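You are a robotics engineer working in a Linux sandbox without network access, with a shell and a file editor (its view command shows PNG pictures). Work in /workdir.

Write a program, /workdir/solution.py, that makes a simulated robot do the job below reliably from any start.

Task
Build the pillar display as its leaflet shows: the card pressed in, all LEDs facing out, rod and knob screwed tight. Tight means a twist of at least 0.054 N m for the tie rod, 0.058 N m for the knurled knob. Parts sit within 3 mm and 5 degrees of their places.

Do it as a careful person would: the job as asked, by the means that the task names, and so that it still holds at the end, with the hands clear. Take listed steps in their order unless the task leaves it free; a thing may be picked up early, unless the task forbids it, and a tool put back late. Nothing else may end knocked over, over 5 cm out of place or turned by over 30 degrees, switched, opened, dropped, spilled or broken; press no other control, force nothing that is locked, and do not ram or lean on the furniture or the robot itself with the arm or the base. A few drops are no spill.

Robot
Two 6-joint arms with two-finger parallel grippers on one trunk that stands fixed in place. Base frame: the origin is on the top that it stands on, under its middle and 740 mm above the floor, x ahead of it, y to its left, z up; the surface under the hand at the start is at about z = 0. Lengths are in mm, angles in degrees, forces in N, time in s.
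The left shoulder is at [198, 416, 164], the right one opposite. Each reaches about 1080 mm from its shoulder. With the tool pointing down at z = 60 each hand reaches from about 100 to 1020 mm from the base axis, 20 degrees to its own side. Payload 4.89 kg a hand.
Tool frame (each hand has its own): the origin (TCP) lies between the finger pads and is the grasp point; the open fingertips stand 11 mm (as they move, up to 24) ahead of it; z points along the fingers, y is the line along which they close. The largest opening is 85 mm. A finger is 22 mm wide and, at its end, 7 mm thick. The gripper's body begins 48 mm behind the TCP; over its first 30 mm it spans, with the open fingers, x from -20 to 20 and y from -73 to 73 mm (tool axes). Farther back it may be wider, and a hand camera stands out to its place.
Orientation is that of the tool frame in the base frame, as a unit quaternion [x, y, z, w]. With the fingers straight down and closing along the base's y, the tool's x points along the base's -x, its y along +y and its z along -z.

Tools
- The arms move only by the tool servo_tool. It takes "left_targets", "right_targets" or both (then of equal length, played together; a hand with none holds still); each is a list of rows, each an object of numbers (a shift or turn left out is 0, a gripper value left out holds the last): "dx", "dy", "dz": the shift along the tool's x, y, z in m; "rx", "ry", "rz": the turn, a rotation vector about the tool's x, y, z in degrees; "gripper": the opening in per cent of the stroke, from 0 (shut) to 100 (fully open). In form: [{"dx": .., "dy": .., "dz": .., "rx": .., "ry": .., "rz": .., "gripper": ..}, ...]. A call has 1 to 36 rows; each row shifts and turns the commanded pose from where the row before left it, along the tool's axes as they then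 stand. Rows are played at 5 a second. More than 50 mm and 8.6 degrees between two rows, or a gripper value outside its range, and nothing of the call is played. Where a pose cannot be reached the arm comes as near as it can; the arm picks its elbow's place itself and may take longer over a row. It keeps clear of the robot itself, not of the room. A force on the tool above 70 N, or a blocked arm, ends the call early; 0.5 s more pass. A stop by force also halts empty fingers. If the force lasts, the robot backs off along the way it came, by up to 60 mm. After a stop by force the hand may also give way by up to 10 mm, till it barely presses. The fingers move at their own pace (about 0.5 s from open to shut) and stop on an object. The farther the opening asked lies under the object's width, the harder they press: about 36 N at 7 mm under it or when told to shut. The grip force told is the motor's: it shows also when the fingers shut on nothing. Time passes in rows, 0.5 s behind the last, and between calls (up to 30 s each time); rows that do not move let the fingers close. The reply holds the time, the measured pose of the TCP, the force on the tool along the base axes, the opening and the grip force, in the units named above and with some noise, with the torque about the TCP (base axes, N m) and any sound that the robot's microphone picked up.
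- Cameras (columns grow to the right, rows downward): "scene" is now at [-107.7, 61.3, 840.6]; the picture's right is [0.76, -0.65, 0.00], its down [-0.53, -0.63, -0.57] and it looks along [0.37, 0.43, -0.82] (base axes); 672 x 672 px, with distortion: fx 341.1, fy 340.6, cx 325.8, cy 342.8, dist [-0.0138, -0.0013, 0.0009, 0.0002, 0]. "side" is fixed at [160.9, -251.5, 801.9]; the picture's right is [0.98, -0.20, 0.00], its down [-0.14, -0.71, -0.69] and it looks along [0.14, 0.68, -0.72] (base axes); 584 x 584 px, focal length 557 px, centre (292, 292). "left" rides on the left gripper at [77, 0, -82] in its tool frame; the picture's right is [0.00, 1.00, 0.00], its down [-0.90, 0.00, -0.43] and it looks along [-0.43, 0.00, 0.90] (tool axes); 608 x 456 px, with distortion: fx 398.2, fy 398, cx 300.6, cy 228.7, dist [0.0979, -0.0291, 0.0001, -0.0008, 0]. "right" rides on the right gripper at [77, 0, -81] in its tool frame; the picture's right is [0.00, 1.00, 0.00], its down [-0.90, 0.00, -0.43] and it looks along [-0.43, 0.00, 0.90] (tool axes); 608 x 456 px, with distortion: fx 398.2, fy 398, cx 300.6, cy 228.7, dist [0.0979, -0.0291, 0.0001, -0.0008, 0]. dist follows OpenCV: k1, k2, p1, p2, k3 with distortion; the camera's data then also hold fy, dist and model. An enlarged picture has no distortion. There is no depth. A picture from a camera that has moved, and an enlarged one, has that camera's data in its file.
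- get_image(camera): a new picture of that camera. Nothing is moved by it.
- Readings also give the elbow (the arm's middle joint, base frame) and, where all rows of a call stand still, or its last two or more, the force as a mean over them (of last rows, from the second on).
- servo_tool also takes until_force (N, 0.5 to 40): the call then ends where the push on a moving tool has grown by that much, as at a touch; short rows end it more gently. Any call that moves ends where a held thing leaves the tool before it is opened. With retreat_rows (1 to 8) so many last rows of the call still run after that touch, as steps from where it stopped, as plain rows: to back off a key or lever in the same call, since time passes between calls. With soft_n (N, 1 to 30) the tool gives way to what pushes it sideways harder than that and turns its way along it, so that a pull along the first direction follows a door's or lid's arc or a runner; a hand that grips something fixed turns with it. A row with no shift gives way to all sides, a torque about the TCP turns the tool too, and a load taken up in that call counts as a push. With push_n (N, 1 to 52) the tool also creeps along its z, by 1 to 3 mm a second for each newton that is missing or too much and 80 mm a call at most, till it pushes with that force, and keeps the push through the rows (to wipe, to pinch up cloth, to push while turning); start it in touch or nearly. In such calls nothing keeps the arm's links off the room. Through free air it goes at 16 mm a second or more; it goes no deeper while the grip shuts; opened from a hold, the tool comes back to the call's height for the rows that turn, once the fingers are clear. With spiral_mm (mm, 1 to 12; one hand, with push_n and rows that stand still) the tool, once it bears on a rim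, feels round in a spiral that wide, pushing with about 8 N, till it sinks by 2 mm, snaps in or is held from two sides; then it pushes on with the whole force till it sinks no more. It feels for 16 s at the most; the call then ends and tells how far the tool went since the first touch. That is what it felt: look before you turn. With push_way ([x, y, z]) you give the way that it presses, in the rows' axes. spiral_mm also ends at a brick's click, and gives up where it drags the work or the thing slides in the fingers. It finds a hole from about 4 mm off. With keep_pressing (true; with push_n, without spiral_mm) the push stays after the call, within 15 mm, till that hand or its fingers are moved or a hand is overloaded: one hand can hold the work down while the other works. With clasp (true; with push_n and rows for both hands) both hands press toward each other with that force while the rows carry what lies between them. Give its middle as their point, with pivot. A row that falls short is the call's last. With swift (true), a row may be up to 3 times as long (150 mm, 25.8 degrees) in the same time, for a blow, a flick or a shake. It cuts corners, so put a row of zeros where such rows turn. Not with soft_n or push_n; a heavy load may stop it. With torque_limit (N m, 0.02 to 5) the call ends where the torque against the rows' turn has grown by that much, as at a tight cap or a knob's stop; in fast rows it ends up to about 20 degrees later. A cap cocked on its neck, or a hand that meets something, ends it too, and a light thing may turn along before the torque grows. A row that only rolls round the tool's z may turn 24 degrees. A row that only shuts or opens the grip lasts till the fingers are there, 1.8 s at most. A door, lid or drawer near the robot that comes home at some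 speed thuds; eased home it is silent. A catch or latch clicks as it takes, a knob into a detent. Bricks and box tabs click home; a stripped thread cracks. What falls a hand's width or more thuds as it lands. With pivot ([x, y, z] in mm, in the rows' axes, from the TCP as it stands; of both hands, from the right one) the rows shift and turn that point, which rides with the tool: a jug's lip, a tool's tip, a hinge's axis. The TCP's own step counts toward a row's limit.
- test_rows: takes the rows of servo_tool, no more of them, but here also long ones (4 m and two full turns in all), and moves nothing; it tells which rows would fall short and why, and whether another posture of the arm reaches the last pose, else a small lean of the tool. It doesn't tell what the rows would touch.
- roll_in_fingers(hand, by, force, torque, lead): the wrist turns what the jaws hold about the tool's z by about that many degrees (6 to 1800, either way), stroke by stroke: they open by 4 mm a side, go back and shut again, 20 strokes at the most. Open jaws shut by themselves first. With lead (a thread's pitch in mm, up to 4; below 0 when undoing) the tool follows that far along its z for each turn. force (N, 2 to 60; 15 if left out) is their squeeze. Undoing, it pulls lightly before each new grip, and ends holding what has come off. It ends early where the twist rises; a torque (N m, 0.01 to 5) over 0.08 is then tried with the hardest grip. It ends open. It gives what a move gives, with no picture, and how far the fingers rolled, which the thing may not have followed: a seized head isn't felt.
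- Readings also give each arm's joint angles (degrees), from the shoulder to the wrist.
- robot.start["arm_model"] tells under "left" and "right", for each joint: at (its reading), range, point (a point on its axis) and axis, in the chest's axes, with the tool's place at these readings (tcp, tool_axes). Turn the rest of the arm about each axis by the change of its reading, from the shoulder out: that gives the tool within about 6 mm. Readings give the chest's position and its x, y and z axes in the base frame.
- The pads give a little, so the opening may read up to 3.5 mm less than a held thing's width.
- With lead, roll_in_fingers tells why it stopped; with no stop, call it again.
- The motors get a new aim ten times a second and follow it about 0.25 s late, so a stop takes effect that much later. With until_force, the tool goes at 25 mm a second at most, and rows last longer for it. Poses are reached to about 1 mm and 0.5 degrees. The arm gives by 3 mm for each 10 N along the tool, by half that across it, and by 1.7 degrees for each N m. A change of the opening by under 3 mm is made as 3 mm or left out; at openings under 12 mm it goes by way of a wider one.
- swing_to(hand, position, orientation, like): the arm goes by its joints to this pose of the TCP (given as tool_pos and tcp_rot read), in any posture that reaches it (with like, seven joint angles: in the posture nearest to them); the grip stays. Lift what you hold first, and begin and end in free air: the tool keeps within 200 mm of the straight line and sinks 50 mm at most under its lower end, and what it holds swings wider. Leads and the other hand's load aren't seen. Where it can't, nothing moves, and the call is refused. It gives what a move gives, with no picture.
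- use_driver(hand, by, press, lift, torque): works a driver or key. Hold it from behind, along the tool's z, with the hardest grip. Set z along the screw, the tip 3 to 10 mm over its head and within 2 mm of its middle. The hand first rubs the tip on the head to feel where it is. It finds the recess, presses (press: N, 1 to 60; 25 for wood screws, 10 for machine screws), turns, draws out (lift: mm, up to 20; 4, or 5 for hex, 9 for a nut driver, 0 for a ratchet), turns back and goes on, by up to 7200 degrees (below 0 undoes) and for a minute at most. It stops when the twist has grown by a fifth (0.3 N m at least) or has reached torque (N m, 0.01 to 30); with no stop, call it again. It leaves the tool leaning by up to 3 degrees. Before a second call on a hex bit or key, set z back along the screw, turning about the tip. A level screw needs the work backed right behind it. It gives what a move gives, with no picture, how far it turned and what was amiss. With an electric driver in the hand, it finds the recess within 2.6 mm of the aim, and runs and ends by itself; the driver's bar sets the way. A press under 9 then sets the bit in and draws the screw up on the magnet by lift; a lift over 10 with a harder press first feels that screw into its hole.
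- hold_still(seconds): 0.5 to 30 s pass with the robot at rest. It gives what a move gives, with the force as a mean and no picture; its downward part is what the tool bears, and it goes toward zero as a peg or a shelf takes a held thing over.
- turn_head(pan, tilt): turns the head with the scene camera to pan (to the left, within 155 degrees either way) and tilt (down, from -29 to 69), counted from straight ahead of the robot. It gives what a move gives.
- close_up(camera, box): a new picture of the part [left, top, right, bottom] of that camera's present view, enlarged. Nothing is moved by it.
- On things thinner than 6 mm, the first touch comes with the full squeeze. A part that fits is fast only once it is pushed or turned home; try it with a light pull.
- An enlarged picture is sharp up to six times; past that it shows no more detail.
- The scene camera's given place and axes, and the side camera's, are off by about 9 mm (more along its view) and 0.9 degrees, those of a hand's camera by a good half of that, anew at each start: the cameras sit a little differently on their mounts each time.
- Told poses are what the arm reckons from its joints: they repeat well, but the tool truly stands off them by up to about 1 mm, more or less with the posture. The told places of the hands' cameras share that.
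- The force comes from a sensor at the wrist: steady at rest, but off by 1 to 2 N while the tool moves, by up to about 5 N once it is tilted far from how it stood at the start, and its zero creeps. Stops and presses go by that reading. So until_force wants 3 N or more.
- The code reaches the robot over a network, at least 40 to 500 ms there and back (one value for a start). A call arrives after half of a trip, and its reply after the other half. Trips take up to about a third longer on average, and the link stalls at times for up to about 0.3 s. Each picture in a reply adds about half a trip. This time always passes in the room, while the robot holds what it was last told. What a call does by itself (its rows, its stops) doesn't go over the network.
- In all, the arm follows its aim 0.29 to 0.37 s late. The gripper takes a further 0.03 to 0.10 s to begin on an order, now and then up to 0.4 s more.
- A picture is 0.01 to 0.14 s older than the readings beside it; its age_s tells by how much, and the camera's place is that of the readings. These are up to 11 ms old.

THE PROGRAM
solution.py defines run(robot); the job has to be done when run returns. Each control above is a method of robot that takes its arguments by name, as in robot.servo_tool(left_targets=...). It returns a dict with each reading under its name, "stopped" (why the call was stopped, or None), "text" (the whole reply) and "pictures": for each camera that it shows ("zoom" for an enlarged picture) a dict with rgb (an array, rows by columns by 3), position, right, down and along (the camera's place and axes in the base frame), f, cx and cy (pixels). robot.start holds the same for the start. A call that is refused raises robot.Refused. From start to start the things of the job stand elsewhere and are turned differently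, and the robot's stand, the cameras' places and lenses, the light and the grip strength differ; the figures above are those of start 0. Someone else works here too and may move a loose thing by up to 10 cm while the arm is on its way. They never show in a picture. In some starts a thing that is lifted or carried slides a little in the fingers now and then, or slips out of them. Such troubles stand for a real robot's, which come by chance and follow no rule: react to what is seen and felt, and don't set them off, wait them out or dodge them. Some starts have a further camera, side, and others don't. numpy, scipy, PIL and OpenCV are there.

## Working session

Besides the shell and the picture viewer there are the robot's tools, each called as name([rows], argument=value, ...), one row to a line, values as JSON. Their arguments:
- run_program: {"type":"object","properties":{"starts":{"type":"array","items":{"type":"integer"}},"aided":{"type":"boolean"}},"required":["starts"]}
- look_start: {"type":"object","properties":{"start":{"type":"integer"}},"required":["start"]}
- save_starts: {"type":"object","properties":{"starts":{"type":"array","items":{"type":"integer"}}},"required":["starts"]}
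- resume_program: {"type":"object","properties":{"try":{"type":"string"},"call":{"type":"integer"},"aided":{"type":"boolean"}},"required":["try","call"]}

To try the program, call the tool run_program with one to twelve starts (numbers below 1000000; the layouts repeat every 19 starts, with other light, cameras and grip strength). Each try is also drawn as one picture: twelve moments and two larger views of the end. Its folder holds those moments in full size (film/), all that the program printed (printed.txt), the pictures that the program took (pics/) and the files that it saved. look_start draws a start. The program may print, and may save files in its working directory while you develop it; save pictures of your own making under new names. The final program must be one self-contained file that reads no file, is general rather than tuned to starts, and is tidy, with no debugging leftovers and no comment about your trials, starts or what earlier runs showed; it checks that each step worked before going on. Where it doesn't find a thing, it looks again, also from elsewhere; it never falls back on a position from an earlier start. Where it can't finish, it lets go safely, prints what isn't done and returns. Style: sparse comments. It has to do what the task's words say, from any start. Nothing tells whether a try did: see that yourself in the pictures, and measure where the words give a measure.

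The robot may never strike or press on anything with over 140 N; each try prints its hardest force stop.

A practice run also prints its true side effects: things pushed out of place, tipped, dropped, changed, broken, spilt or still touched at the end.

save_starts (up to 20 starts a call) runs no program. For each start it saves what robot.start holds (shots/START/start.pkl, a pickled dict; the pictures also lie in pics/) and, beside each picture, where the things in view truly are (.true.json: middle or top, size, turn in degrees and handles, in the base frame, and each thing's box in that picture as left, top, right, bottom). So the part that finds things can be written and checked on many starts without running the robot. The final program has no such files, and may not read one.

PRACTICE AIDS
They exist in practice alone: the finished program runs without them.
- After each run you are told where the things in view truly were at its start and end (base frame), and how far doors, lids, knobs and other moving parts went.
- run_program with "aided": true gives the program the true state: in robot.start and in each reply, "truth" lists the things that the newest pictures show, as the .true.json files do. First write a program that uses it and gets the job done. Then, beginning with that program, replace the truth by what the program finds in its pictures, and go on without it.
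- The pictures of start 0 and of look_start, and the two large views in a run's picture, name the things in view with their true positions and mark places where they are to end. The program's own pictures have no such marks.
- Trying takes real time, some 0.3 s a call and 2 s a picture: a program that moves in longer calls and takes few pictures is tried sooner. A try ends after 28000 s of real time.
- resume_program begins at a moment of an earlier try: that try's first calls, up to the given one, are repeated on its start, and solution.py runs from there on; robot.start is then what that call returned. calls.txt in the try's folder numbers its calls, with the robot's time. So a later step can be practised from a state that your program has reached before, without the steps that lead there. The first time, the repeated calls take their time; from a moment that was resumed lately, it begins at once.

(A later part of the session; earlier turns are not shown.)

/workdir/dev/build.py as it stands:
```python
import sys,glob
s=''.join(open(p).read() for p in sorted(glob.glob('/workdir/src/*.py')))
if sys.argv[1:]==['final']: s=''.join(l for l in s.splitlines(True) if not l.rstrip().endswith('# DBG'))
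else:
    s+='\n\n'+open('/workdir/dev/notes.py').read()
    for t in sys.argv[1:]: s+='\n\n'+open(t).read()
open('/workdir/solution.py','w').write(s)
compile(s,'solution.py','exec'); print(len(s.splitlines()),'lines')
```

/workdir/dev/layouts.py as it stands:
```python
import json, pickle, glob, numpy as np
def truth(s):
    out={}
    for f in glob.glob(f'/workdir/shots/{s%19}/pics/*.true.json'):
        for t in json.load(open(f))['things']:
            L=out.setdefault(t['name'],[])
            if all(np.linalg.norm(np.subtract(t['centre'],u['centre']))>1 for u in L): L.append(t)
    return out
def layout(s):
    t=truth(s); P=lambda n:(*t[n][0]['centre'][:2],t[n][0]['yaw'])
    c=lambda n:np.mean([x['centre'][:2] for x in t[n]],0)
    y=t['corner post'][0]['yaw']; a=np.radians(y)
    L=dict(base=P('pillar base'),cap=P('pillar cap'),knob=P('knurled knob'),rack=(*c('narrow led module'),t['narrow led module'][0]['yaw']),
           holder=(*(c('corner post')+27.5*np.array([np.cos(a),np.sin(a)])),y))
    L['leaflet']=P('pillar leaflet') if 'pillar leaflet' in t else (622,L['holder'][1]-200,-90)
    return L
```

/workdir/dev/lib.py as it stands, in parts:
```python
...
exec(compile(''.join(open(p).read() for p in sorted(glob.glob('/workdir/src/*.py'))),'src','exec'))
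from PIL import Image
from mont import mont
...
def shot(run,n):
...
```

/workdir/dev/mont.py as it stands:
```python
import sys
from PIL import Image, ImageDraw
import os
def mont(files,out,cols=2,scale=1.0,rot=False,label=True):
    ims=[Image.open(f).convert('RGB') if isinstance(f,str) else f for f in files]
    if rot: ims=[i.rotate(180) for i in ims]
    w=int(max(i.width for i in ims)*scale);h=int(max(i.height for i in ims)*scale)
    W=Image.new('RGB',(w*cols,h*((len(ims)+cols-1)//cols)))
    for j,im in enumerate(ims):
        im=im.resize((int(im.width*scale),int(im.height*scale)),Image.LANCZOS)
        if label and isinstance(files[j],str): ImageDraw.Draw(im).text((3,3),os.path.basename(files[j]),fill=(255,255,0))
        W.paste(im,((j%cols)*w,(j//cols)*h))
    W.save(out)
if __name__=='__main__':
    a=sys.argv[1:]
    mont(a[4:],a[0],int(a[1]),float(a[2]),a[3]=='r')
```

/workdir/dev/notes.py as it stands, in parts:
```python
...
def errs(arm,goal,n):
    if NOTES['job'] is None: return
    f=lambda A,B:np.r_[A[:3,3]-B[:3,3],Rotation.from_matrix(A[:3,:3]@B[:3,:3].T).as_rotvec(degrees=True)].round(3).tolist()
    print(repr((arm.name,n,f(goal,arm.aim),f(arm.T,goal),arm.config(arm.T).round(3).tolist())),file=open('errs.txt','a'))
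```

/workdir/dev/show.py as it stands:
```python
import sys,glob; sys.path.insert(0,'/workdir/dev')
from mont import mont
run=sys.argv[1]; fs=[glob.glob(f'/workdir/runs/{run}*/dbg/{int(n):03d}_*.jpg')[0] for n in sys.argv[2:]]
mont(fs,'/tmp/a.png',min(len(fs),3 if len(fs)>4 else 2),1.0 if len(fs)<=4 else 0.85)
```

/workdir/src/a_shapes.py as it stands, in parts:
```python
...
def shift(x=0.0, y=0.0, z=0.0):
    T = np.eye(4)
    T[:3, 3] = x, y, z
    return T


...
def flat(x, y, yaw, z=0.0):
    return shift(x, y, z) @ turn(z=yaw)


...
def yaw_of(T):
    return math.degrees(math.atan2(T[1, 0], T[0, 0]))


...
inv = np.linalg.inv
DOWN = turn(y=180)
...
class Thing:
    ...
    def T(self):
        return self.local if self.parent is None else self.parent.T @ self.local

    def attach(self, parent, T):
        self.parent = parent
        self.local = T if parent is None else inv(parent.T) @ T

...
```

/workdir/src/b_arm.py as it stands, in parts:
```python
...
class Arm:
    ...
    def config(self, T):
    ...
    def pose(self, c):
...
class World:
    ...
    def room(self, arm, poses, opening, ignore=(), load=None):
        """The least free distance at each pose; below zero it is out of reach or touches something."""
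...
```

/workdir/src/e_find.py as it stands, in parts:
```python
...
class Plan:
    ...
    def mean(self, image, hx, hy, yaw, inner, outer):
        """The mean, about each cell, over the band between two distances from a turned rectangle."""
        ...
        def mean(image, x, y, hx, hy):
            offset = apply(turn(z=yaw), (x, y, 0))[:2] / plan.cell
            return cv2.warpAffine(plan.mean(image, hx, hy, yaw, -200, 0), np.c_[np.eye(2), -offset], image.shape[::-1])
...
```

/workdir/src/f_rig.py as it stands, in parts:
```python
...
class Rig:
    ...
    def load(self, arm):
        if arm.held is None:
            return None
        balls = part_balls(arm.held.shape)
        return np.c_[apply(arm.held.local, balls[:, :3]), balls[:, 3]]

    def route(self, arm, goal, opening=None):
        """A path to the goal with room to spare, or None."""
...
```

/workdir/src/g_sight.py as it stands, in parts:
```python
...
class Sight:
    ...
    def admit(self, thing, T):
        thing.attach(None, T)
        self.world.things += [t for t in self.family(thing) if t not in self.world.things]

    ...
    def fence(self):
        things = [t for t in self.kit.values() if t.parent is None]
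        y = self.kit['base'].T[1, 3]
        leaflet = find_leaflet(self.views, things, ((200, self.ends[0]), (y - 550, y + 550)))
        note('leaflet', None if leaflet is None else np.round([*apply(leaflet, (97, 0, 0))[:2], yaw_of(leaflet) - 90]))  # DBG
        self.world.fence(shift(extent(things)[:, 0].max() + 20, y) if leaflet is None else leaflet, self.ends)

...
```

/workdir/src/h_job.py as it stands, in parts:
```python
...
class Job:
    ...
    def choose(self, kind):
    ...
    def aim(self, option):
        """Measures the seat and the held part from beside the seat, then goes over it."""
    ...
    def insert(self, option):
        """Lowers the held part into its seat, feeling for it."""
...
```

View /tmp/a.png

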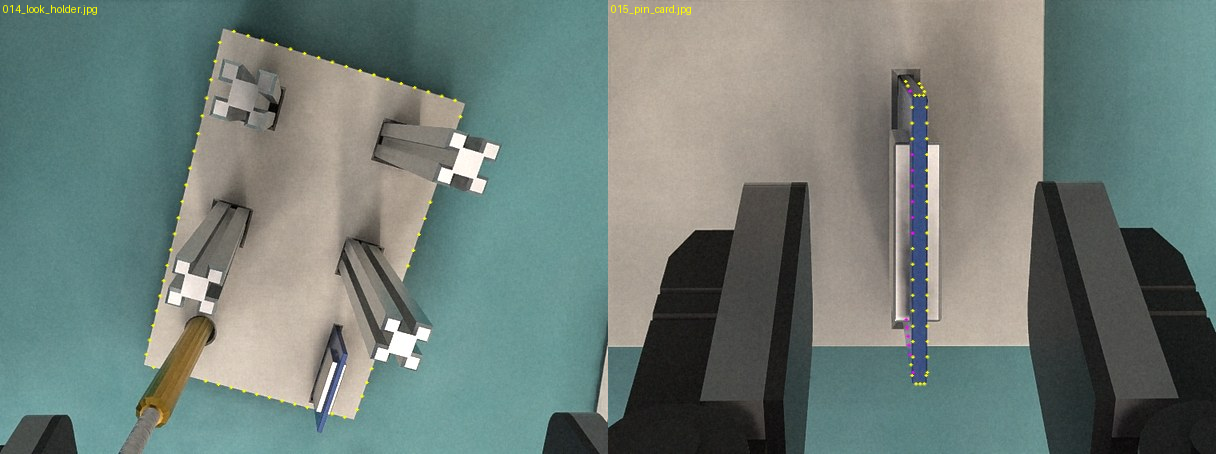

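```bash
cd /workdir && tail -3 runs/027_start9/calls.txt | cut -c1-1500; cat > /tmp/t1.py <<'E'
import sys; sys.path.insert(0,'/workdir/dev')
from lib import *
v,th,ch,d=shot('027_start9',15)
for t in th: print(t.kind,t.T[:3,3],round(yaw_of(t.T),1))
print(v.arm.T)
E
python3 /tmp/t1.py; tail -3 runs/027_start9/errs.txt
```

```text
57 140.6 s servo_tool
58 142.6 s servo_tool
59 147.4 s servo_tool
base [383.36 126.33   0.  ] 52.9
holder [361.16 377.84  -0.16] -105.8
card [377.64 316.03   3.77] -105.6
rod [314.69 334.88   3.84] -105.8
post [330.37 386.56   3.84] -105.8
post [391.95 369.12   3.84] -105.8
post [345.36 439.48   3.84] -105.8
post [406.94 422.04   3.84] -105.8
rack [402.75 -76.38  -0.21] -91.6
module [321.78 -74.18   3.79] -91.6
module [375.76 -75.65   3.79] -91.6
module [429.74 -77.11   3.79] -91.6
module [483.72 -78.57   3.79] -91.6
knob [221.31   0.13   0.  ] 0.0
cap [ 210.86 -150.05    0.  ] 2.0
[[  0.25   0.96   0.1  375.2 ]
 [  0.89  -0.27   0.36 312.  ]
 [  0.37   0.    -0.93 113.8 ]
 [  0.     0.     0.     1.  ]]
('left', 5, [0.676, -0.182, -28.022, -0.061, -0.091, 0.307], [0.251, 0.27, -0.191, 0.046, -0.02, 0.14], [-0.199, 324.716, 309.98, -0.031, 0.384, -1.646])
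('left', 9, [-0.018, -0.092, -24.943, -0.014, 0.006, -0.042], [0.494, 0.28, 0.309, 0.046, -0.02, 0.14], [-0.199, 324.986, 285.48, -0.031, 0.384, -1.647])
('left', 6, [-0.231, -0.069, 35.907, -0.014, 0.006, -0.042], [-0.523, 0.265, -0.29, 0.046, -0.02, 0.14], [-0.2, 323.998, 320.88, -0.031, 0.384, -1.646])
```

```bash
cd /workdir && cat dev/plan_test.py | head -50; ls shots | head -30; cat > /tmp/t1.py <<'E'
import sys; sys.path.insert(0,'/workdir/dev')
from lib import *
note=lambda *a,**k:None
class Fake:
    start=pickle.load(open('/workdir/shots/9/start.pkl','rb'))
job=Job(Fake); rig=job.rig; s=job.sight
s.ends=(740,700,-1260)
for k,p in dict(base=(383.36,126.33,52.9),holder=(361.16,377.84,-105.8),rack=(402.75,-76.38,-91.6),knob=(221,0,0),cap=(210.86,-150,2)).items(): s.admit(s.kit[k],flat(*p))
job.world.fence(flat(627-97,141,0),s.ends)
L,R=rig.arms; L.calibrated=True
R.T=R.aim=R.pose(np.array((-1.2,420,760,0,0,0.)))
L.T=L.aim=shift(357.8,374.4,233.7)@DOWN
o=job.choose('card'); print(o.grasp.G)
part=o.part
L.T=L.aim=part.T@shift(z=36)@o.grasp.G; print(L.T); L.opening=7.1
part.attach(L,L.T@inv(o.grasp.G)); L.held=part; part.gripped=7.1
def travel(arm,goal,parking=True):
    path=rig.route(arm,goal); print(len(path))
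    r=job.world.room(arm,[arm.aim]+path,7.1,load=rig.load(arm))
    for T,x in zip([arm.aim]+path,r):
        print(T[:3,3],(T@part.local)[:3,3],round(yaw_of(T@part.local)),round(x,1),arm.config(T))
    sys.exit()
rig.travel=travel
job.aim(o)
E
python3 /tmp/t1.py
```

```text
import sys,time,pickle; sys.path.insert(0,'/workdir/dev')
from layouts import *
exec(''.join(open(f'/workdir/src/{n}.py').read() for n in ('a_shapes','b_arm','c_plan')))
np.set_printoptions(precision=0,suppress=True)
def setup(s):
    L=layout(s); st=pickle.load(open(f'/workdir/shots/{s}/start.pkl','rb'))
    arms=[Arm('left',(60,420)),Arm('right',(60,-420))]
    for a in arms:
        a.T=shift(*st[a.name+'_tool_pos']); a.T[:3,:3]=Rotation.from_quat(st[a.name+'_tcp_rot']).as_matrix()
    w=World(arms); th={k:Thing(k,flat(*L[k])) for k in ('base','holder','rack','cap','knob')}
    w.things=list(th.values())+stock(th['holder'],th['rack'])
    lx,ly,lyaw=L['leaflet']; w.fence(flat(lx,ly,lyaw+90)@shift(-97),(lx+120,L['holder'][1]+320,-1200))
    return w,th
if __name__=='__main__':
  for s in map(int,sys.argv[1:]):
    w,th=setup(s); p=Planner(w); t0=time.time(); out=[]; base=th['base']
    r,b=p.make_room(base,th['rack'],ORDER); t1=time.time()
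    th['rack'].local=shift(*r)@th['rack'].local; base.local=shift(*b)@base.local
    for kind in ORDER:
        o=p.next_move(kind,base)
        if o is None:
            out.append(kind[0].upper()+'---'); continue
        o.part.attach(base,o.target); o.arm.calibrated=True; o.arm.T=o.target@o.grasp.G
        out.append(f"{kind[0]}{o.arm.name[0].upper()}{o.cost:.0f}/{math.degrees(math.acos(-o.grasp.G[2,2])):.0f}")
    print(s,f'{t1-t0:.0f}s {time.time()-t1:.0f}s',r,b,' '.join(out),flush=True)
0
1
10
11
12
13
14
15
16
17
18
2
3
4
5
6
7
8
9Traceback (most recent call last):
  File "/tmp/t1.py", line 13, in <module>
    o=job.choose('card'); print(o.grasp.G)
  File "src", line 1472, in choose
NameError: name 'note' is not defined. Did you mean: 'None'?
```

```bash
cd /workdir && sed -i 's/^from PIL import Image$/from PIL import Image\nnote=trace=errs=lambda *a,**k:None/' dev/lib.py && python3 /tmp/t1.py
```

```text
[[-0.93  0.   -0.37  4.5 ]
 [ 0.    1.    0.    0.  ]
 [ 0.37  0.   -0.93 57.13]
 [ 0.    0.    0.    1.  ]]
[[  0.25   0.96   0.1  375.75]
 [  0.89  -0.27   0.36 311.88]
 [  0.37   0.    -0.93  97.13]
 [  0.     0.     0.     1.  ]]
23
[375.75 311.88  97.13] [376.98 316.21  40.  ] -106 9.8 [ -0.2  323.98 321.5   -0.03   0.38  -1.65]
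[377.1  305.46  95.54] [379.37 307.72  38.33] -99 19.0 [ -0.2  328.59 322.68  -0.02   0.35  -1.54]
[378.42 298.98  94.2 ] [381.77 299.39  37.  ] -93 20.0 [ -0.19 333.21 323.85  -0.01   0.32  -1.42]
[379.72 292.44  93.1 ] [384.18 291.25  35.99] -87 20.0 [ -0.19 337.82 325.03  -0.     0.29  -1.3 ]
[381.   285.85  92.25] [386.56 283.28  35.28] -80 20.0 [ -0.19 342.43 326.2    0.01   0.26  -1.19]
[382.29 279.21  91.65] [388.91 275.52  34.85] -74 20.0 [ -0.18 347.04 327.37   0.02   0.23  -1.07]
[383.57 272.54  91.3 ] [391.2  267.95  34.69] -67 20.0 [ -0.18 351.65 328.55   0.03   0.2   -0.96]
[384.87 265.83  91.2 ] [393.42 260.57  34.78] -60 20.0 [ -0.18 356.26 329.72   0.04   0.17  -0.84]
[386.19 259.09  91.35] [395.55 253.38  35.11] -53 20.0 [ -0.18 360.87 330.9    0.05   0.13  -0.72]
[387.54 252.33  91.77] [397.57 246.37  35.66] -46 20.0 [ -0.17 365.49 332.07   0.06   0.1   -0.61]
[388.93 245.55  92.43] [399.47 239.53  36.43] -39 20.0 [ -0.17 370.1  333.24   0.07   0.07  -0.49]
[390.36 238.76  93.36] [401.24 232.82  37.41] -31 20.0 [ -0.17 374.71 334.42   0.08   0.04  -0.37]
[391.85 231.97  94.54] [402.86 226.25  38.6 ] -24 20.0 [ -0.16 379.32 335.59   0.09   0.01  -0.26]
[393.41 225.18  95.98] [404.32 219.77  39.98] -17 20.0 [ -0.16 383.93 336.77   0.1   -0.02  -0.14]
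[395.03 218.39  97.67] [405.63 213.38  41.58] -9 20.0 [ -0.16 388.54 337.94   0.11  -0.05  -0.03]
[396.74 211.62  99.62] [406.78 207.04  43.39] -2 20.0 [ -0.15 393.15 339.11   0.12  -0.08   0.09]
[398.53 204.87 101.82] [407.77 200.72  45.42] 5 20.0 [ -0.15 397.76 340.29   0.13  -0.11   0.21]
[400.42 198.15 104.27] [408.62 194.4   47.69] 12 20.0 [ -0.15 402.38 341.46   0.14  -0.15   0.32]
[402.41 191.47 106.98] [409.32 188.06  50.19] 19 20.0 [ -0.15 406.99 342.64   0.15  -0.18   0.44]
[404.52 184.82 109.93] [409.91 181.67  52.96] 26 20.0 [ -0.14 411.6  343.81   0.16  -0.21   0.56]
[406.74 178.23 113.12] [410.39 175.2   56.01] 33 20.0 [ -0.14 416.21 344.98   0.17  -0.24   0.67]
[409.09 171.69 116.55] [410.79 168.65  59.35] 39 20.0 [ -0.14 420.82 346.16   0.18  -0.27   0.79]
[411.57 165.21 120.22] [411.14 161.99  63.01] 46 20.0 [ -0.13 425.43 347.33   0.19  -0.3    0.9 ]
[414.19 158.8  124.13] [411.48 155.22  67.  ] 53 20.0 [ -0.13 430.04 348.5    0.2   -0.33   1.02]
```

```bash
cd /workdir && cat > solution.py <<'E'
def run(robot):
    print(robot.start['text'][:600])
    robot.get_image(camera='left')
    robot.turn_head(pan=35,tilt=58)
    r=robot.close_up(camera='scene',box=[200,200,470,470])
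    print(robot.hold_still(seconds=1)['text'][:500])
E
```

```text
(no output)
```

resume_program(try="027_start9", call=58)

```text
start 9: the program ran to its end; ended at 147 s after 4 calls; force stops 0; side effects: pillar card is still touched; picture: runs/028_start9/film.png
truly, at the start (base frame, mm): pillar base middle [384.0, 127.0, 21.0], turned 53.0 degrees; corner post middle [345.0, 440.0, 75.0], turned -106.0 degrees; corner post middle [330.0, 387.0, 75.0], turned -106.0 degrees; corner post middle [407.0, 423.0, 75.0], turned -106.0 degrees; corner post middle [392.0, 370.0, 75.0], turned -106.0 degrees; narrow led module middle [322.0, -73.0, 64.0], turned -92.0 degrees; narrow led module middle [376.0, -75.0, 64.0], turned -92.0 degrees; narrow led module middle [430.0, -77.0, 64.0], turned -92.0 degrees; narrow led module middle [484.0, -78.0, 64.0], turned -92.0 degrees; pillar cap middle [213.0, -157.0, 13.0], turned -178.0 degrees; player card middle [377.0, 317.0, 34.0], turned -106.0 degrees; tie rod middle [312.0, 337.0, 83.0], turned -106.0 degrees; knurled knob middle [217.0, 0.0, 9.0], turned -54.0 degrees; post holder middle [361.0, 379.0, 14.0], turned -106.0 degrees; pillar leaflet middle [624.0, 140.0, 133.0], turned -90.0 degrees; module holder middle [403.0, -76.0, 14.0], turned -92.0 degrees
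truly, at the end (base frame, mm): pillar base middle [384.0, 127.0, 21.0], turned 53.0 degrees; corner post middle [345.0, 440.0, 75.0], turned -106.0 degrees; corner post middle [330.0, 387.0, 75.0], turned -106.0 degrees; corner post middle [407.0, 423.0, 75.0], turned -106.0 degrees; corner post middle [392.0, 370.0, 75.0], turned -106.0 degrees; narrow led module middle [322.0, -73.0, 64.0], turned -92.0 degrees; narrow led module middle [376.0, -75.0, 64.0], turned -92.0 degrees; narrow led module middle [430.0, -77.0, 64.0], turned -92.0 degrees; narrow led module middle [484.0, -78.0, 64.0], turned -92.0 degrees; pillar cap middle [213.0, -157.0, 13.0], turned -178.0 degrees; player card middle [377.0, 317.0, 53.0], turned -105.0 degrees; tie rod middle [313.0, 338.0, 83.0], turned -106.0 degrees; knurled knob middle [217.0, 0.0, 9.0], turned -54.0 degrees; post holder middle [361.0, 379.0, 14.0], turned -106.0 degrees; pillar leaflet middle [624.0, 140.0, 133.0], turned -90.0 degrees; module holder middle [403.0, -76.0, 14.0], turned -92.0 degrees
time_s: 142.6
left_tool_pos: [375.9, 312.0, 96.9]
left_tcp_rot: [0.781, 0.595, 0.153, -0.116]
left_wrist_force: [0.4, -0.1, -0.1]
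left_mean force: [0.2, -0.2, 0.02]
left_wrist_torque: [0.0, 0.07, 0.02]
left_gripper_width: 7.1
left_grasp_force: 33.5
left_joint angles: [11.4, -8.6, 0.0, 141.4, 134.5, 112.0, -94.3]
left_elbow: [-3.2, 426.1, 583.8]
right_tool_pos: [509.4, -747.3, 517.9]
right_tcp_rot: [0.423, 0.906, 0.001, 0.0]
right_wrist_force: [0.6, -0.2, -0.3]
right_mean force: [0.67, -0.28, -0.2]
right_wrist_torque: [0.02, 0.11, -0.03]
right_gripper_width: 85.1
right_grasp_force: 0.1
right_jo
time_s: 147.1
left_tool_pos: [375.9, 312.0, 96.8]
left_tcp_rot: [0.781, 0.595, 0.153, -0.116]
left_wrist_force: [0.2, -0.2, 0.3]
left_mean force: [0.33, -0.21, -0.02]
left_wrist_torque: [-0.01, 0.05, 0.02]
left_gripper_width: 6.9
left_grasp_force: 33.5
left_joint angles: [11.4, -8.6, 0.0, 141.4, 134.5, 112.0, -94.3]
left_elbow: [-3.2, 426.1, 583.8]
right_tool_pos: [509.4, -747.3, 517.9]
right_tcp_rot: [0.423, 0.906, 0.001, 0.0]
right_wrist_force: [0.8, -0.3, -0.2]
right_mean force: [0.65, -0.25,
```

```bash
cd /workdir && ls runs/028_start9/pics | tail -8; python3 - <<'E'
import sys,glob; sys.path.insert(0,'/workdir/dev')
from mont import mont
fs=sorted(glob.glob('/workdir/runs/028_start9/pics/*.png'))[-4:]
print(fs); mont(fs,'/tmp/a.png',2,1.0)
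E
```

```text
080_left.json
080_left.png
083_zoom.json
083_zoom.png
['/workdir/runs/028_start9/pics/080_left.png', '/workdir/runs/028_start9/pics/083_zoom.png']
```

View /tmp/a.png

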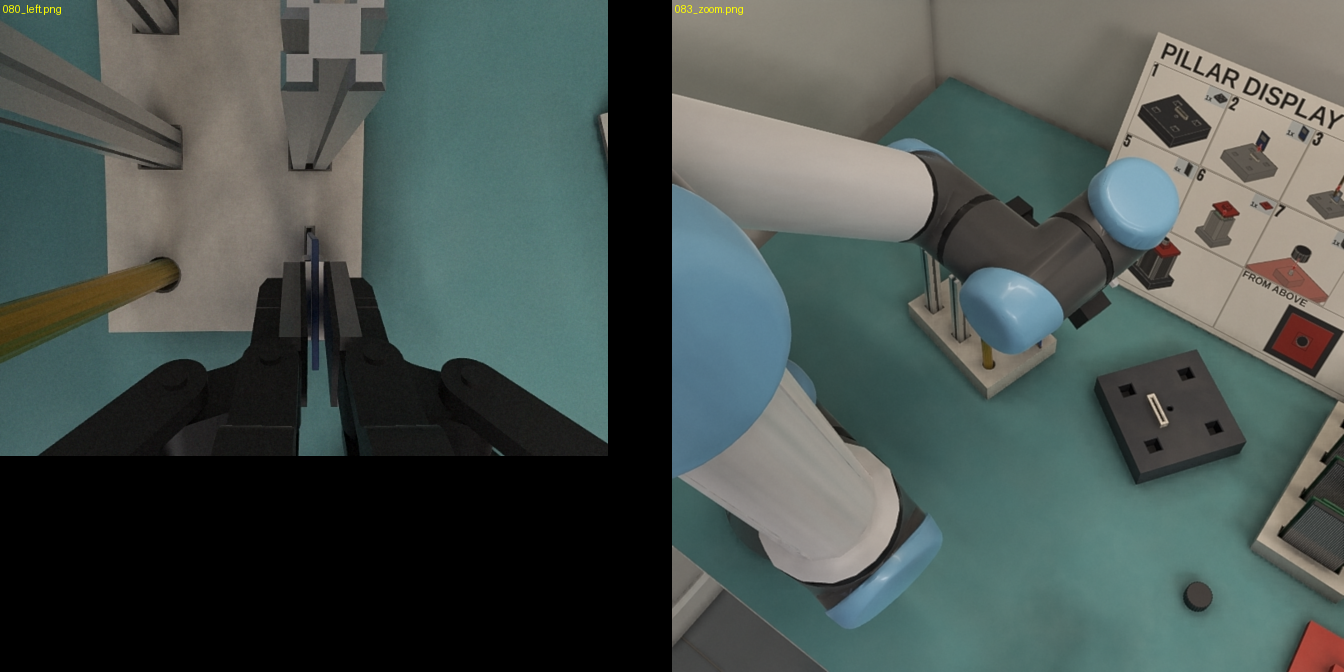

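```bash
cd /workdir && python3 dev/build.py && grep -v -E 'cal |look ' runs/027_start8/log.txt | cut -c1-170
```

```text
1633 lines
59 survey 10 [ 730. 1160. -820.] base 1.15 holder 0.94 rack 0.87 cap 1.23 knob 1.12
59 leaflet [602. 685. -90.]
84 eye left 5 [ -1.77   3.85   0.16  -0.32  -0.39   0.51 -10.    -1.17  -0.17  -0.45] 0.18
95 leaflet [607. 687. -92.]
95 room [58.78 12.05] [0. 0.]
106 pin module 0.98 n=173 s=0.59 [ 0.81 -1.24  0.42 -0.12  0.1   0.94] #9
106 pin module -0.92 n=174 s=0.54 [-0.89  1.22  0.22  0.11 -0.02  1.  ] #10
112 seize module True 13.3 [-0.11  0.32 -0.08  0.09 -0.05  0.3 ] [-0.15  0.7   1.15]
120 choose card left 4.4 [ 0. 17. 36.]
130 pin card 0.00 n=58 s=0.85 [ 0.16  1.11  0.07 -0.47  0.03 -0.03] #12
137 seize card True 7.2 [ 0.54  0.09  0.14  0.26  0.1  -0.01] [-1.27  0.91  1.4 ]
145 hand card far 0.56 [0.16 0.25 0.11] n=12 s=0.56 [0.16 0.   0.24 0.   0.09 0.  ] #14
150 over card (0, 0) [-0.06 -0.25 11.47 -0.24  0.19  0.04]
153 touch card [-0.47  0.09  3.27  0.35  0.22  0.04] [ 0.5  0.9 -0.6]
156 card 15 -0.4 snap [0.9 0.4 0. ]
158 card -0.4 [1.1 0.6 0.1]
162 choose rod left 0.0 [ 0.  0. 26.]
172 pin rod 0.00 n=160 s=0.84 [ 0.8  -0.08  0.13  1.81 -1.77  0.  ] #16
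180 seize rod True 11.9 [-0.22 -0.28  0.61 -0.07  0.18  0.14] [0.94 0.23 0.56]
185 hand rod far 0.72 [-0.02  0.04 -0.34] n=32 s=0.72 [ 0.03  0.   -0.03  0.   -0.3   0.  ] #18
190 over rod (0, 0) [-0.19 -0.42 12.96 -0.14 -0.04 -0.26]
193 touch rod [ 0.07  0.09  5.96  0.09 -0.03  0.06] [0.9 0.2 0.8]
198 turned 5.5 [0.48 0.12 0.22]
201 pull 5.6 -2.11 6.15
264 roll None 900.0 [234.3 649.8 149.3] None
323 roll None 900.0 [234.4 649.6 145.9] None
355 roll the twist at the wrist rose to the torque asked for 192.0 [234.4 650.4 144.5] None
357 choose post left 0.0 [-38. -38.  14.]
366 pin post 0.00 n=121 s=0.93 [ 0.1  -0.13  0.08 -0.   -0.1  -0.09] #20
373 seize post True 14.8 [-0.05  0.06 -0.19  0.08 -0.14  0.39] [0.87 0.35 0.23]
379 hand post far 0.90 [0.   0.05 0.11] n=48 s=0.90 [-0.    0.    0.06  0.    0.11  0.  ] #22
384 over post (0, 0) [ 0.3  -0.5  24.59  0.    0.03 -0.04]
387 touch post [-0.1  -0.54 -0.11  0.    0.03 -0.04] [0.7 0.5 0.5]
390 choose post left 0.0 [ 38. -38.  14.]
399 pin post 0.00 n=121 s=0.86 [ 0.08 -0.25 -0.06 -0.02 -0.05 -0.  ] #24
406 seize post True 14.8 [ 0.36  0.09  0.26 -0.26 -0.04  0.31] [0.83 0.54 0.12]
410 hand post far 0.90 [ 0.17 -0.45  0.17] n=48 s=0.90 [ 0.12  0.   -0.4   0.    0.15  0.  ] #26
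415 over post (0, 0) [-0.1  -0.13 25.19 -0.09  0.13  0.13]
418 touch post [-0.51  0.03 -0.21 -0.09  0.13  0.13] [ 0.72 -0.26  7.33]
422 choose post left 0.1 [-38.  38.  14.]
430 pin post 0.00 n=119 s=0.93 [ 0.   -0.06  0.   -0.01 -0.11 -0.05] #28
437 seize post True 15.1 [ 0.4   0.26 -0.37 -0.08 -0.14 -0.21] [1.01 0.55 0.47]
442 hand post far 0.88 [ 0.04 -0.35  0.03] n=48 s=0.88 [ 0.02  0.   -0.31  0.    0.02  0.  ] #30
447 over post (0, 0) [-0.09  0.21 24.97 -0.07 -0.13  0.15]
450 touch post [-0.17  0.   -0.53 -0.07 -0.13  0.15] [ 0.03 -0.67  8.3 ]
454 choose post left 1.0 [38. 38. 14.]
463 pin post 0.00 n=119 s=0.89 [-0.07 -0.17  0.15  0.01 -0.06 -0.1 ] #32
470 seize post True 15.1 [ 0.01  0.71 -0.79  0.01 -0.1  -0.33] [0.99 0.59 0.35]
477 hand post far 0.90 [ 0.18 -0.28  0.1 ] n=48 s=0.90 [ 0.15  0.   -0.24  0.    0.09  0.  ] #34
482 over post (0, 0) [-0.06 -0.07 24.9  -0.01  0.17  0.06]
485 touch post [-0.58  0.08  0.2  -0.01  0.17  0.06] [1.1 0.6 0.5]
489 choose module left 6.1 [  0. -38.  34.]
499 pin module 0.97 n=176 s=0.61 [ 1.42 -0.7   0.26 -0.05  0.07  0.99] #36
499 pin module -0.93 n=174 s=0.51 [1.5  0.93 0.27 0.17 0.05 1.07] #37
505 seize module True 13.3 [ 0.52 -0.2   0.05  0.02  0.03 -0.03] [0.08 1.07 1.4 ]
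514 hand module far 0.38 [ 0.22 -0.67 -0.44] n=28 s=0.38 [ 0.23  0.   -0.67  0.   -0.43  0.  ] #39
519 over module (0, 0) [  0.19   0.06 125.31   0.14  -0.01  -0.14]
529 touch module [ 0.87  0.04  0.03  0.14  0.1  -0.14] [1.  1.3 0.1]
532 choose module left 6.9 [-38.   0.  34.]
542 pin module 0.83 n=176 s=0.61 [ 0.3   0.29  0.02  0.31  0.29 -0.51] #41
542 pin module -0.69 n=175 s=0.60 [ 2.4  -0.29 -0.08 -0.3  -0.13 -0.61] #42
549 seize module True 13.3 [-0.38 -0.18 -0.66  0.03 -0.04  0.15] [ 1.54 -0.18 -0.53]
559 hand module far 0.31 [-0.25 -0.41 -0.57] n=25 s=0.38 [0.11 0.   0.02 0.   0.22 0.  ] #44
564 over module (0, 0) [  0.6    0.17 126.16  -0.21  -0.37   0.18]
573 touch module [ 0.61 -1.12 -0.28 -0.22 -0.21  0.18] [0.2 1.7 1.8]
577 choose module left 7.4 [38. -0. 34.]
586 pin module 0.96 n=175 s=0.60 [ 1.87  0.    0.16 -0.02 -0.19  0.82] #46
586 pin module -0.92 n=173 s=0.57 [0.04 0.02 0.08 0.   0.14 0.86] #47
592 seize module True 13.3 [ 0.35  0.05  0.21  0.15 -0.03  0.22] [0.46 1.04 1.53]
600 hand module far 0.34 [ 0.4  -0.46 -0.59] n=28 s=0.34 [ 0.1   0.   -0.35  0.   -0.44  0.  ] #49
604 over module (0, 0) [ -0.41  -0.16 125.74  -0.13   0.08   0.29]
607 touch module [ -1.3    0.01 121.33  -0.     0.42   0.18] [0.4 1.4 2.3]
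610 over module (1.6, 0) [  0.47   0.06 123.56   0.12  -0.23  -0.25]
620 touch module [ 1.88 -0.14  0.5  -0.02  0.69 -0.31] [0.8  4.99 9.53]
624 choose module left 6.6 [ 0. 38. 34.]
634 pin module 0.94 n=173 s=0.59 [ 0.16  1.37  0.36  0.35 -0.08 -0.57] #51
634 pin module -0.90 n=170 s=0.45 [-3.   -1.39  0.1  -0.46  0.02 -0.22] #52
641 seize module True 13.3 [ 0.24  0.55  0.16 -0.09  0.17  0.08] [0.47 1.16 1.75]
650 hand module far 0.38 [ 0.3   0.27 -0.35] n=28 s=0.44 [ 0.45  0.    0.33  0.   -0.21  0.  ] #54
655 over module (0, 0) [ -0.54   0.53 126.19  -0.07   0.17  -0.02]
665 touch module [-0.46 -0.27 -0.21 -0.07  0.17 -0.02] [ 1.7 -0.2  1.3]
669 choose cap left 0.0 [  0.   0. 148.]
682 pin cap 0.00 n=135 s=0.81 [ 0.11  0.02 -0.05  0.12 -0.07 -0.02] #56
688 seize cap True 33.9 [-0.05 -0.22  0.6  -0.03 -0.14  0.15] [1.09 0.78 1.11]
697 hand cap far 0.79 [-0.12  0.16  0.12] n=69 s=0.79 [-0.12  0.    0.15  0.    0.11  0.  ] #58
701 over cap (0, 0) [-0.38 -0.02 40.56  0.29  0.02 -0.28]
705 touch cap [-0.25 -0.43 -0.64 -0.03 -0.    0.29] [ 1.3  -0.18  6.95]
708 choose knob left 2.3 [  0.   0. 174.]
719 pin knob 0.00 n=154 s=0.60 [-0.33 -0.1   0.39  0.03 -0.44  0.  ] #60
725 seize knob True 27.5 [-0.26  0.39 -0.18 -0.14  0.14  0.12] [1.33 0.56 0.57]
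732 hand knob far 0.65 [ 0.8  -1.22 -2.3 ] n=78 s=0.45 [ 0.38  0.   -0.67  0.   -0.84  0.  ] #62
736 over knob (0, 0) [ 0.35 -0.64 14.46  0.23 -0.21  0.17]
741 touch knob [-0.19 -0.07  5.06  0.05 -0.06 -0.07] [ 1.  -0.2  0.7]
746 turned 4.6 [ 2.22 -5.83  3.93]
750 pull 4.7 1.47 5.11
816 roll None 900.0 [234.2 650.1 203.3] None
877 roll None 900.0 [234.2 649.9 200.6] None
912 roll the twist at the wrist rose to the torque asked for 243.0 [234.4 649.4 199.8] None
```

```bash
cd /workdir && python3 dev/show.py 027_start8 14 18 22 39 58 62
```

```text
(no output)
```

View /tmp/a.png

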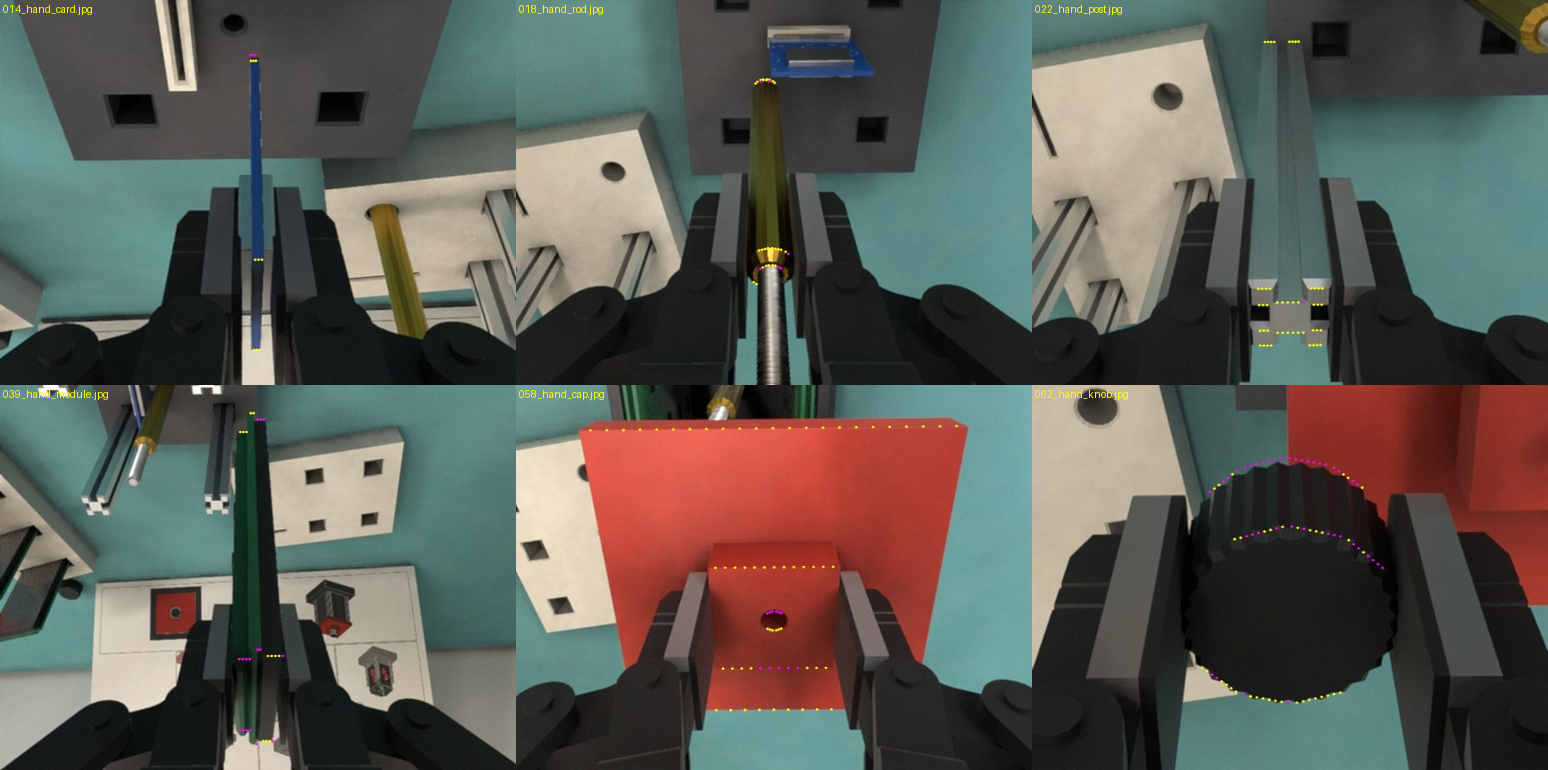

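```bash
cd /workdir && cat dev/ed.py && python3 - <<'E'
import json,glob
f=sorted(glob.glob('/workdir/shots/9/pics/*true.json'))[0]; d=json.load(open(f)); print(type(d)); print(json.dumps(d)[:900])
import numpy as np
E
python3 - <<'E'
import numpy as np,glob
np.set_printoptions(precision=2,suppress=True,linewidth=170)
R=[eval(l) for f in glob.glob('/workdir/runs/02[67]*/errs.txt') for l in open(f)]
d=np.array([r[2] for r in R]); e=np.array([r[3] for r in R]); n=np.array([r[1] for r in R])
print(len(R),np.abs(e).mean(0),np.percentile(np.abs(e),95,axis=0))
vert=(np.abs(d[:,:2]).max(1)<2.5)&(d[:,2]<-5)
print(vert.sum(),e[vert].mean(0),e[vert].std(0))
vert=(np.abs(d[:,:2]).max(1)<2.5)&(d[:,2]>5)
print(vert.sum(),e[vert].mean(0),e[vert].std(0))
for r in R[-75:-40]: print(r[1],np.array(r[2]),np.array(r[3]))
E
```

```text
def sub(p,a,b):
    p='/workdir/src/'+[f for f in __import__('os').listdir('/workdir/src') if f.startswith(p)][0]
    s=open(p).read(); assert s.count(a)==1,(p,s.count(a),a); open(p,'w').write(s.replace(a,b))
def cut(p,a,b,new):
    p='/workdir/src/'+[f for f in __import__('os').listdir('/workdir/src') if f.startswith(p)][0]
    s=open(p).read(); assert s.count(a)==1,(p,s.count(a),a); i=s.index(a); j=len(s) if b is None else s.index(b,i+1); open(p,'w').write(s[:i]+new+s[j:])
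<class 'dict'>
{"time_s": 0.0, "things": [{"name": "pillar base", "centre": [384.0, 127.0, 21.0], "size": [130.0, 130.0, 42.0], "yaw": 53.0, "tilt": 0, "foot_top_z": [0.0, 42.0]}, {"name": "corner post", "centre": [345.0, 440.0, 75.0], "size": [15.0, 15.0, 141.0], "yaw": -106.0, "tilt": 0, "foot_top_z": [4.0, 145.0]}, {"name": "corner post", "centre": [330.0, 387.0, 75.0], "size": [15.0, 15.0, 141.0], "yaw": -106.0, "tilt": 0, "foot_top_z": [4.0, 145.0]}, {"name": "corner post", "centre": [407.0, 423.0, 75.0], "size": [15.0, 15.0, 141.0], "yaw": -106.0, "tilt": 0, "foot_top_z": [4.0, 145.0]}, {"name": "corner post", "centre": [392.0, 370.0, 75.0], "size": [15.0, 15.0, 141.0], "yaw": -106.0, "tilt": 0, "foot_top_z": [4.0, 145.0]}, {"name": "narrow led module", "centre": [322.0, -73.0, 64.0], "size": [67.0, 13.0, 120.0], "yaw": -92.0, "tilt": 0, "foot_top_z": [4.0, 124.0]}, {"name": "narrow led module", 
171 [0.31 0.29 0.34 0.13 0.11 0.13] [0.79 0.72 0.82 0.34 0.29 0.32]
39 [ 0.04  0.16  0.01 -0.03 -0.01  0.01] [0.35 0.31 0.38 0.15 0.12 0.18]
26 [-0.03 -0.14 -0.08  0.   -0.04  0.04] [0.4  0.28 0.33 0.14 0.24 0.14]
4 [ -0.31   0.   -14.75  -0.01  -0.06   0.09] [-0.56 -0.1   0.06  0.35 -0.25  0.18]
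6 [ 0.  0. 54.  0.  0.  0.] [-0.1 -0.5  0.   0.   0.   0. ]
8 [  96.33 -212.66   62.77  -30.36    1.69    5.39] [0.1  0.01 0.33 0.05 0.01 0.08]
7 [ 30.1   -6.09 -91.6   29.86   3.32  12.36] [ 0.07 -0.31 -0.28 -0.16 -0.17  0.04]
5 [  0.55  -1.28 -27.72  -0.14   0.03   0.81] [ 0.2   0.57 -0.28  0.    0.07 -0.25]
9 [ -0.05  -0.26 -25.92  -0.    -0.02   0.07] [-0.11  0.35  0.22  0.    0.07 -0.25]
6 [ 0.02  0.01 35.93 -0.   -0.02  0.07] [ 0.01  0.23  0.42 -0.04  0.05  0.26]
18 [-179.42  225.79  139.85    0.17   -0.03  -19.33] [ 0.63 -0.23 -0.16  0.09  0.15 -0.16]
3 [-22.16   2.01  -5.03  -0.46  -0.     0.09] [ 0.2  -0.07 -0.18  0.09  0.12  0.29]
4 [ -0.06   0.02 -14.95  -0.03  -0.04  -0.09] [ 0.2   0.23 -0.28  0.09  0.12  0.29]
3 [0. 0. 3. 0. 0. 0.] [ 0.2   0.1  -0.3  -0.65  0.02  0.08]
3 [-0.32 -2.05  0.2  -0.22  0.04 -0.21] [-0.24  0.02 -0.71 -0.24 -0.09 -0.25]
6 [ 0.  0. 54.  0.  0.  0.] [ 0.1 -0.3  0.1  0.   0.   0. ]
16 [ 171.29 -217.31   61.92  -30.19    1.56    5.9 ] [ 0.08 -0.5   0.65  0.05  0.01  0.08]
7 [ 82.34   4.97 -93.16  29.93   3.7   13.25] [ 0.32 -0.23  0.12 -0.07 -0.15  0.02]
5 [  0.32   0.23 -27.66   0.03  -0.31  -0.58] [-0.    1.12 -0.06 -0.16  0.24 -0.05]
9 [  0.1   -0.3  -25.98   0.05  -0.07   0.01] [ 0.5   0.38  0.54  0.19 -0.07  0.04]
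12 [-58.78 -12.05   0.     0.     0.     0.  ] [ 0.73  0.52  0.78  0.29 -0.6   0.01]
6 [-0.5  -0.32 35.6  -0.15  0.2  -0.01] [-0.59  0.18  0.84 -0.12 -0.1   0.05]
12 [-148.25  178.09  140.28   -0.04    0.35   71.22] [ 0.14  0.34 -0.09  0.04 -0.04 -0.02]
3 [ 2.81 21.96 -5.11 -0.03 -0.2   0.03] [ 0.48  0.68  0.64 -0.05  0.18 -0.02]
4 [ -0.14  -0.2  -15.19   0.01  -0.05   0.01] [-0.12  0.68  0.14 -0.05  0.18 -0.02]
6 [ 0.  0. 54.  0.  0.  0.] [ 0.3 -0.1 -0.1  0.   0.   0. ]
30 [ 138.77 -409.14   -9.99   39.63  -12.67  150.95] [-0.16 -0.03  0.62 -0.07  0.22 -0.1 ]
5 [  -7.47    4.25 -117.82   -4.14   -6.9    -2.61] [ 0.56  0.43  0.25 -0.11  0.03  0.13]
5 [ -0.07  -0.13 -28.13   0.16   0.05  -0.06] [-0.04  0.13  0.   -0.23 -0.03  0.15]
6 [ -0.    -0.01 -12.     0.07   0.01  -0.04] [-0.22  0.31  0.4  -0.23 -0.03  0.15]
6 [ 0.1  -0.17 35.88  0.07  0.01 -0.04] [-0.46  0.28  0.2   0.05  0.13  0.15]
23 [-159.88  485.21  173.26   -0.06   -0.06  116.93] [ 1.66 -0.02  0.88  0.46 -0.03  0.02]
4 [ 17.17 -41.69  -5.44  -0.03  -0.    -0.19] [ 0.49  0.28  0.96 -0.29  0.01 -0.28]
4 [ -0.15  -0.08 -15.29   0.09  -0.     0.09] [ 0.39  0.18  0.56 -0.29  0.01 -0.28]
5 [ 0.  0. 40.  0.  0.  0.] [ 0.2 -0.2 -0.4  0.   0.   0. ]
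18 [ 302.31 -213.99 -121.04   -5.89    6.5   -84.26] [-0.17 -0.05  0.56  0.12  0.02  0.11]
4 [-27.33  -2.33 -36.41  -0.03  -8.01  -0.03] [-0.29 -0.01 -0.2  -0.12  0.12  0.12]
5 [ -0.56  -0.12 -27.55   0.06  -0.47  -0.03] [-0.34 -0.09  0.51 -0.14 -0.14  0.11]
```

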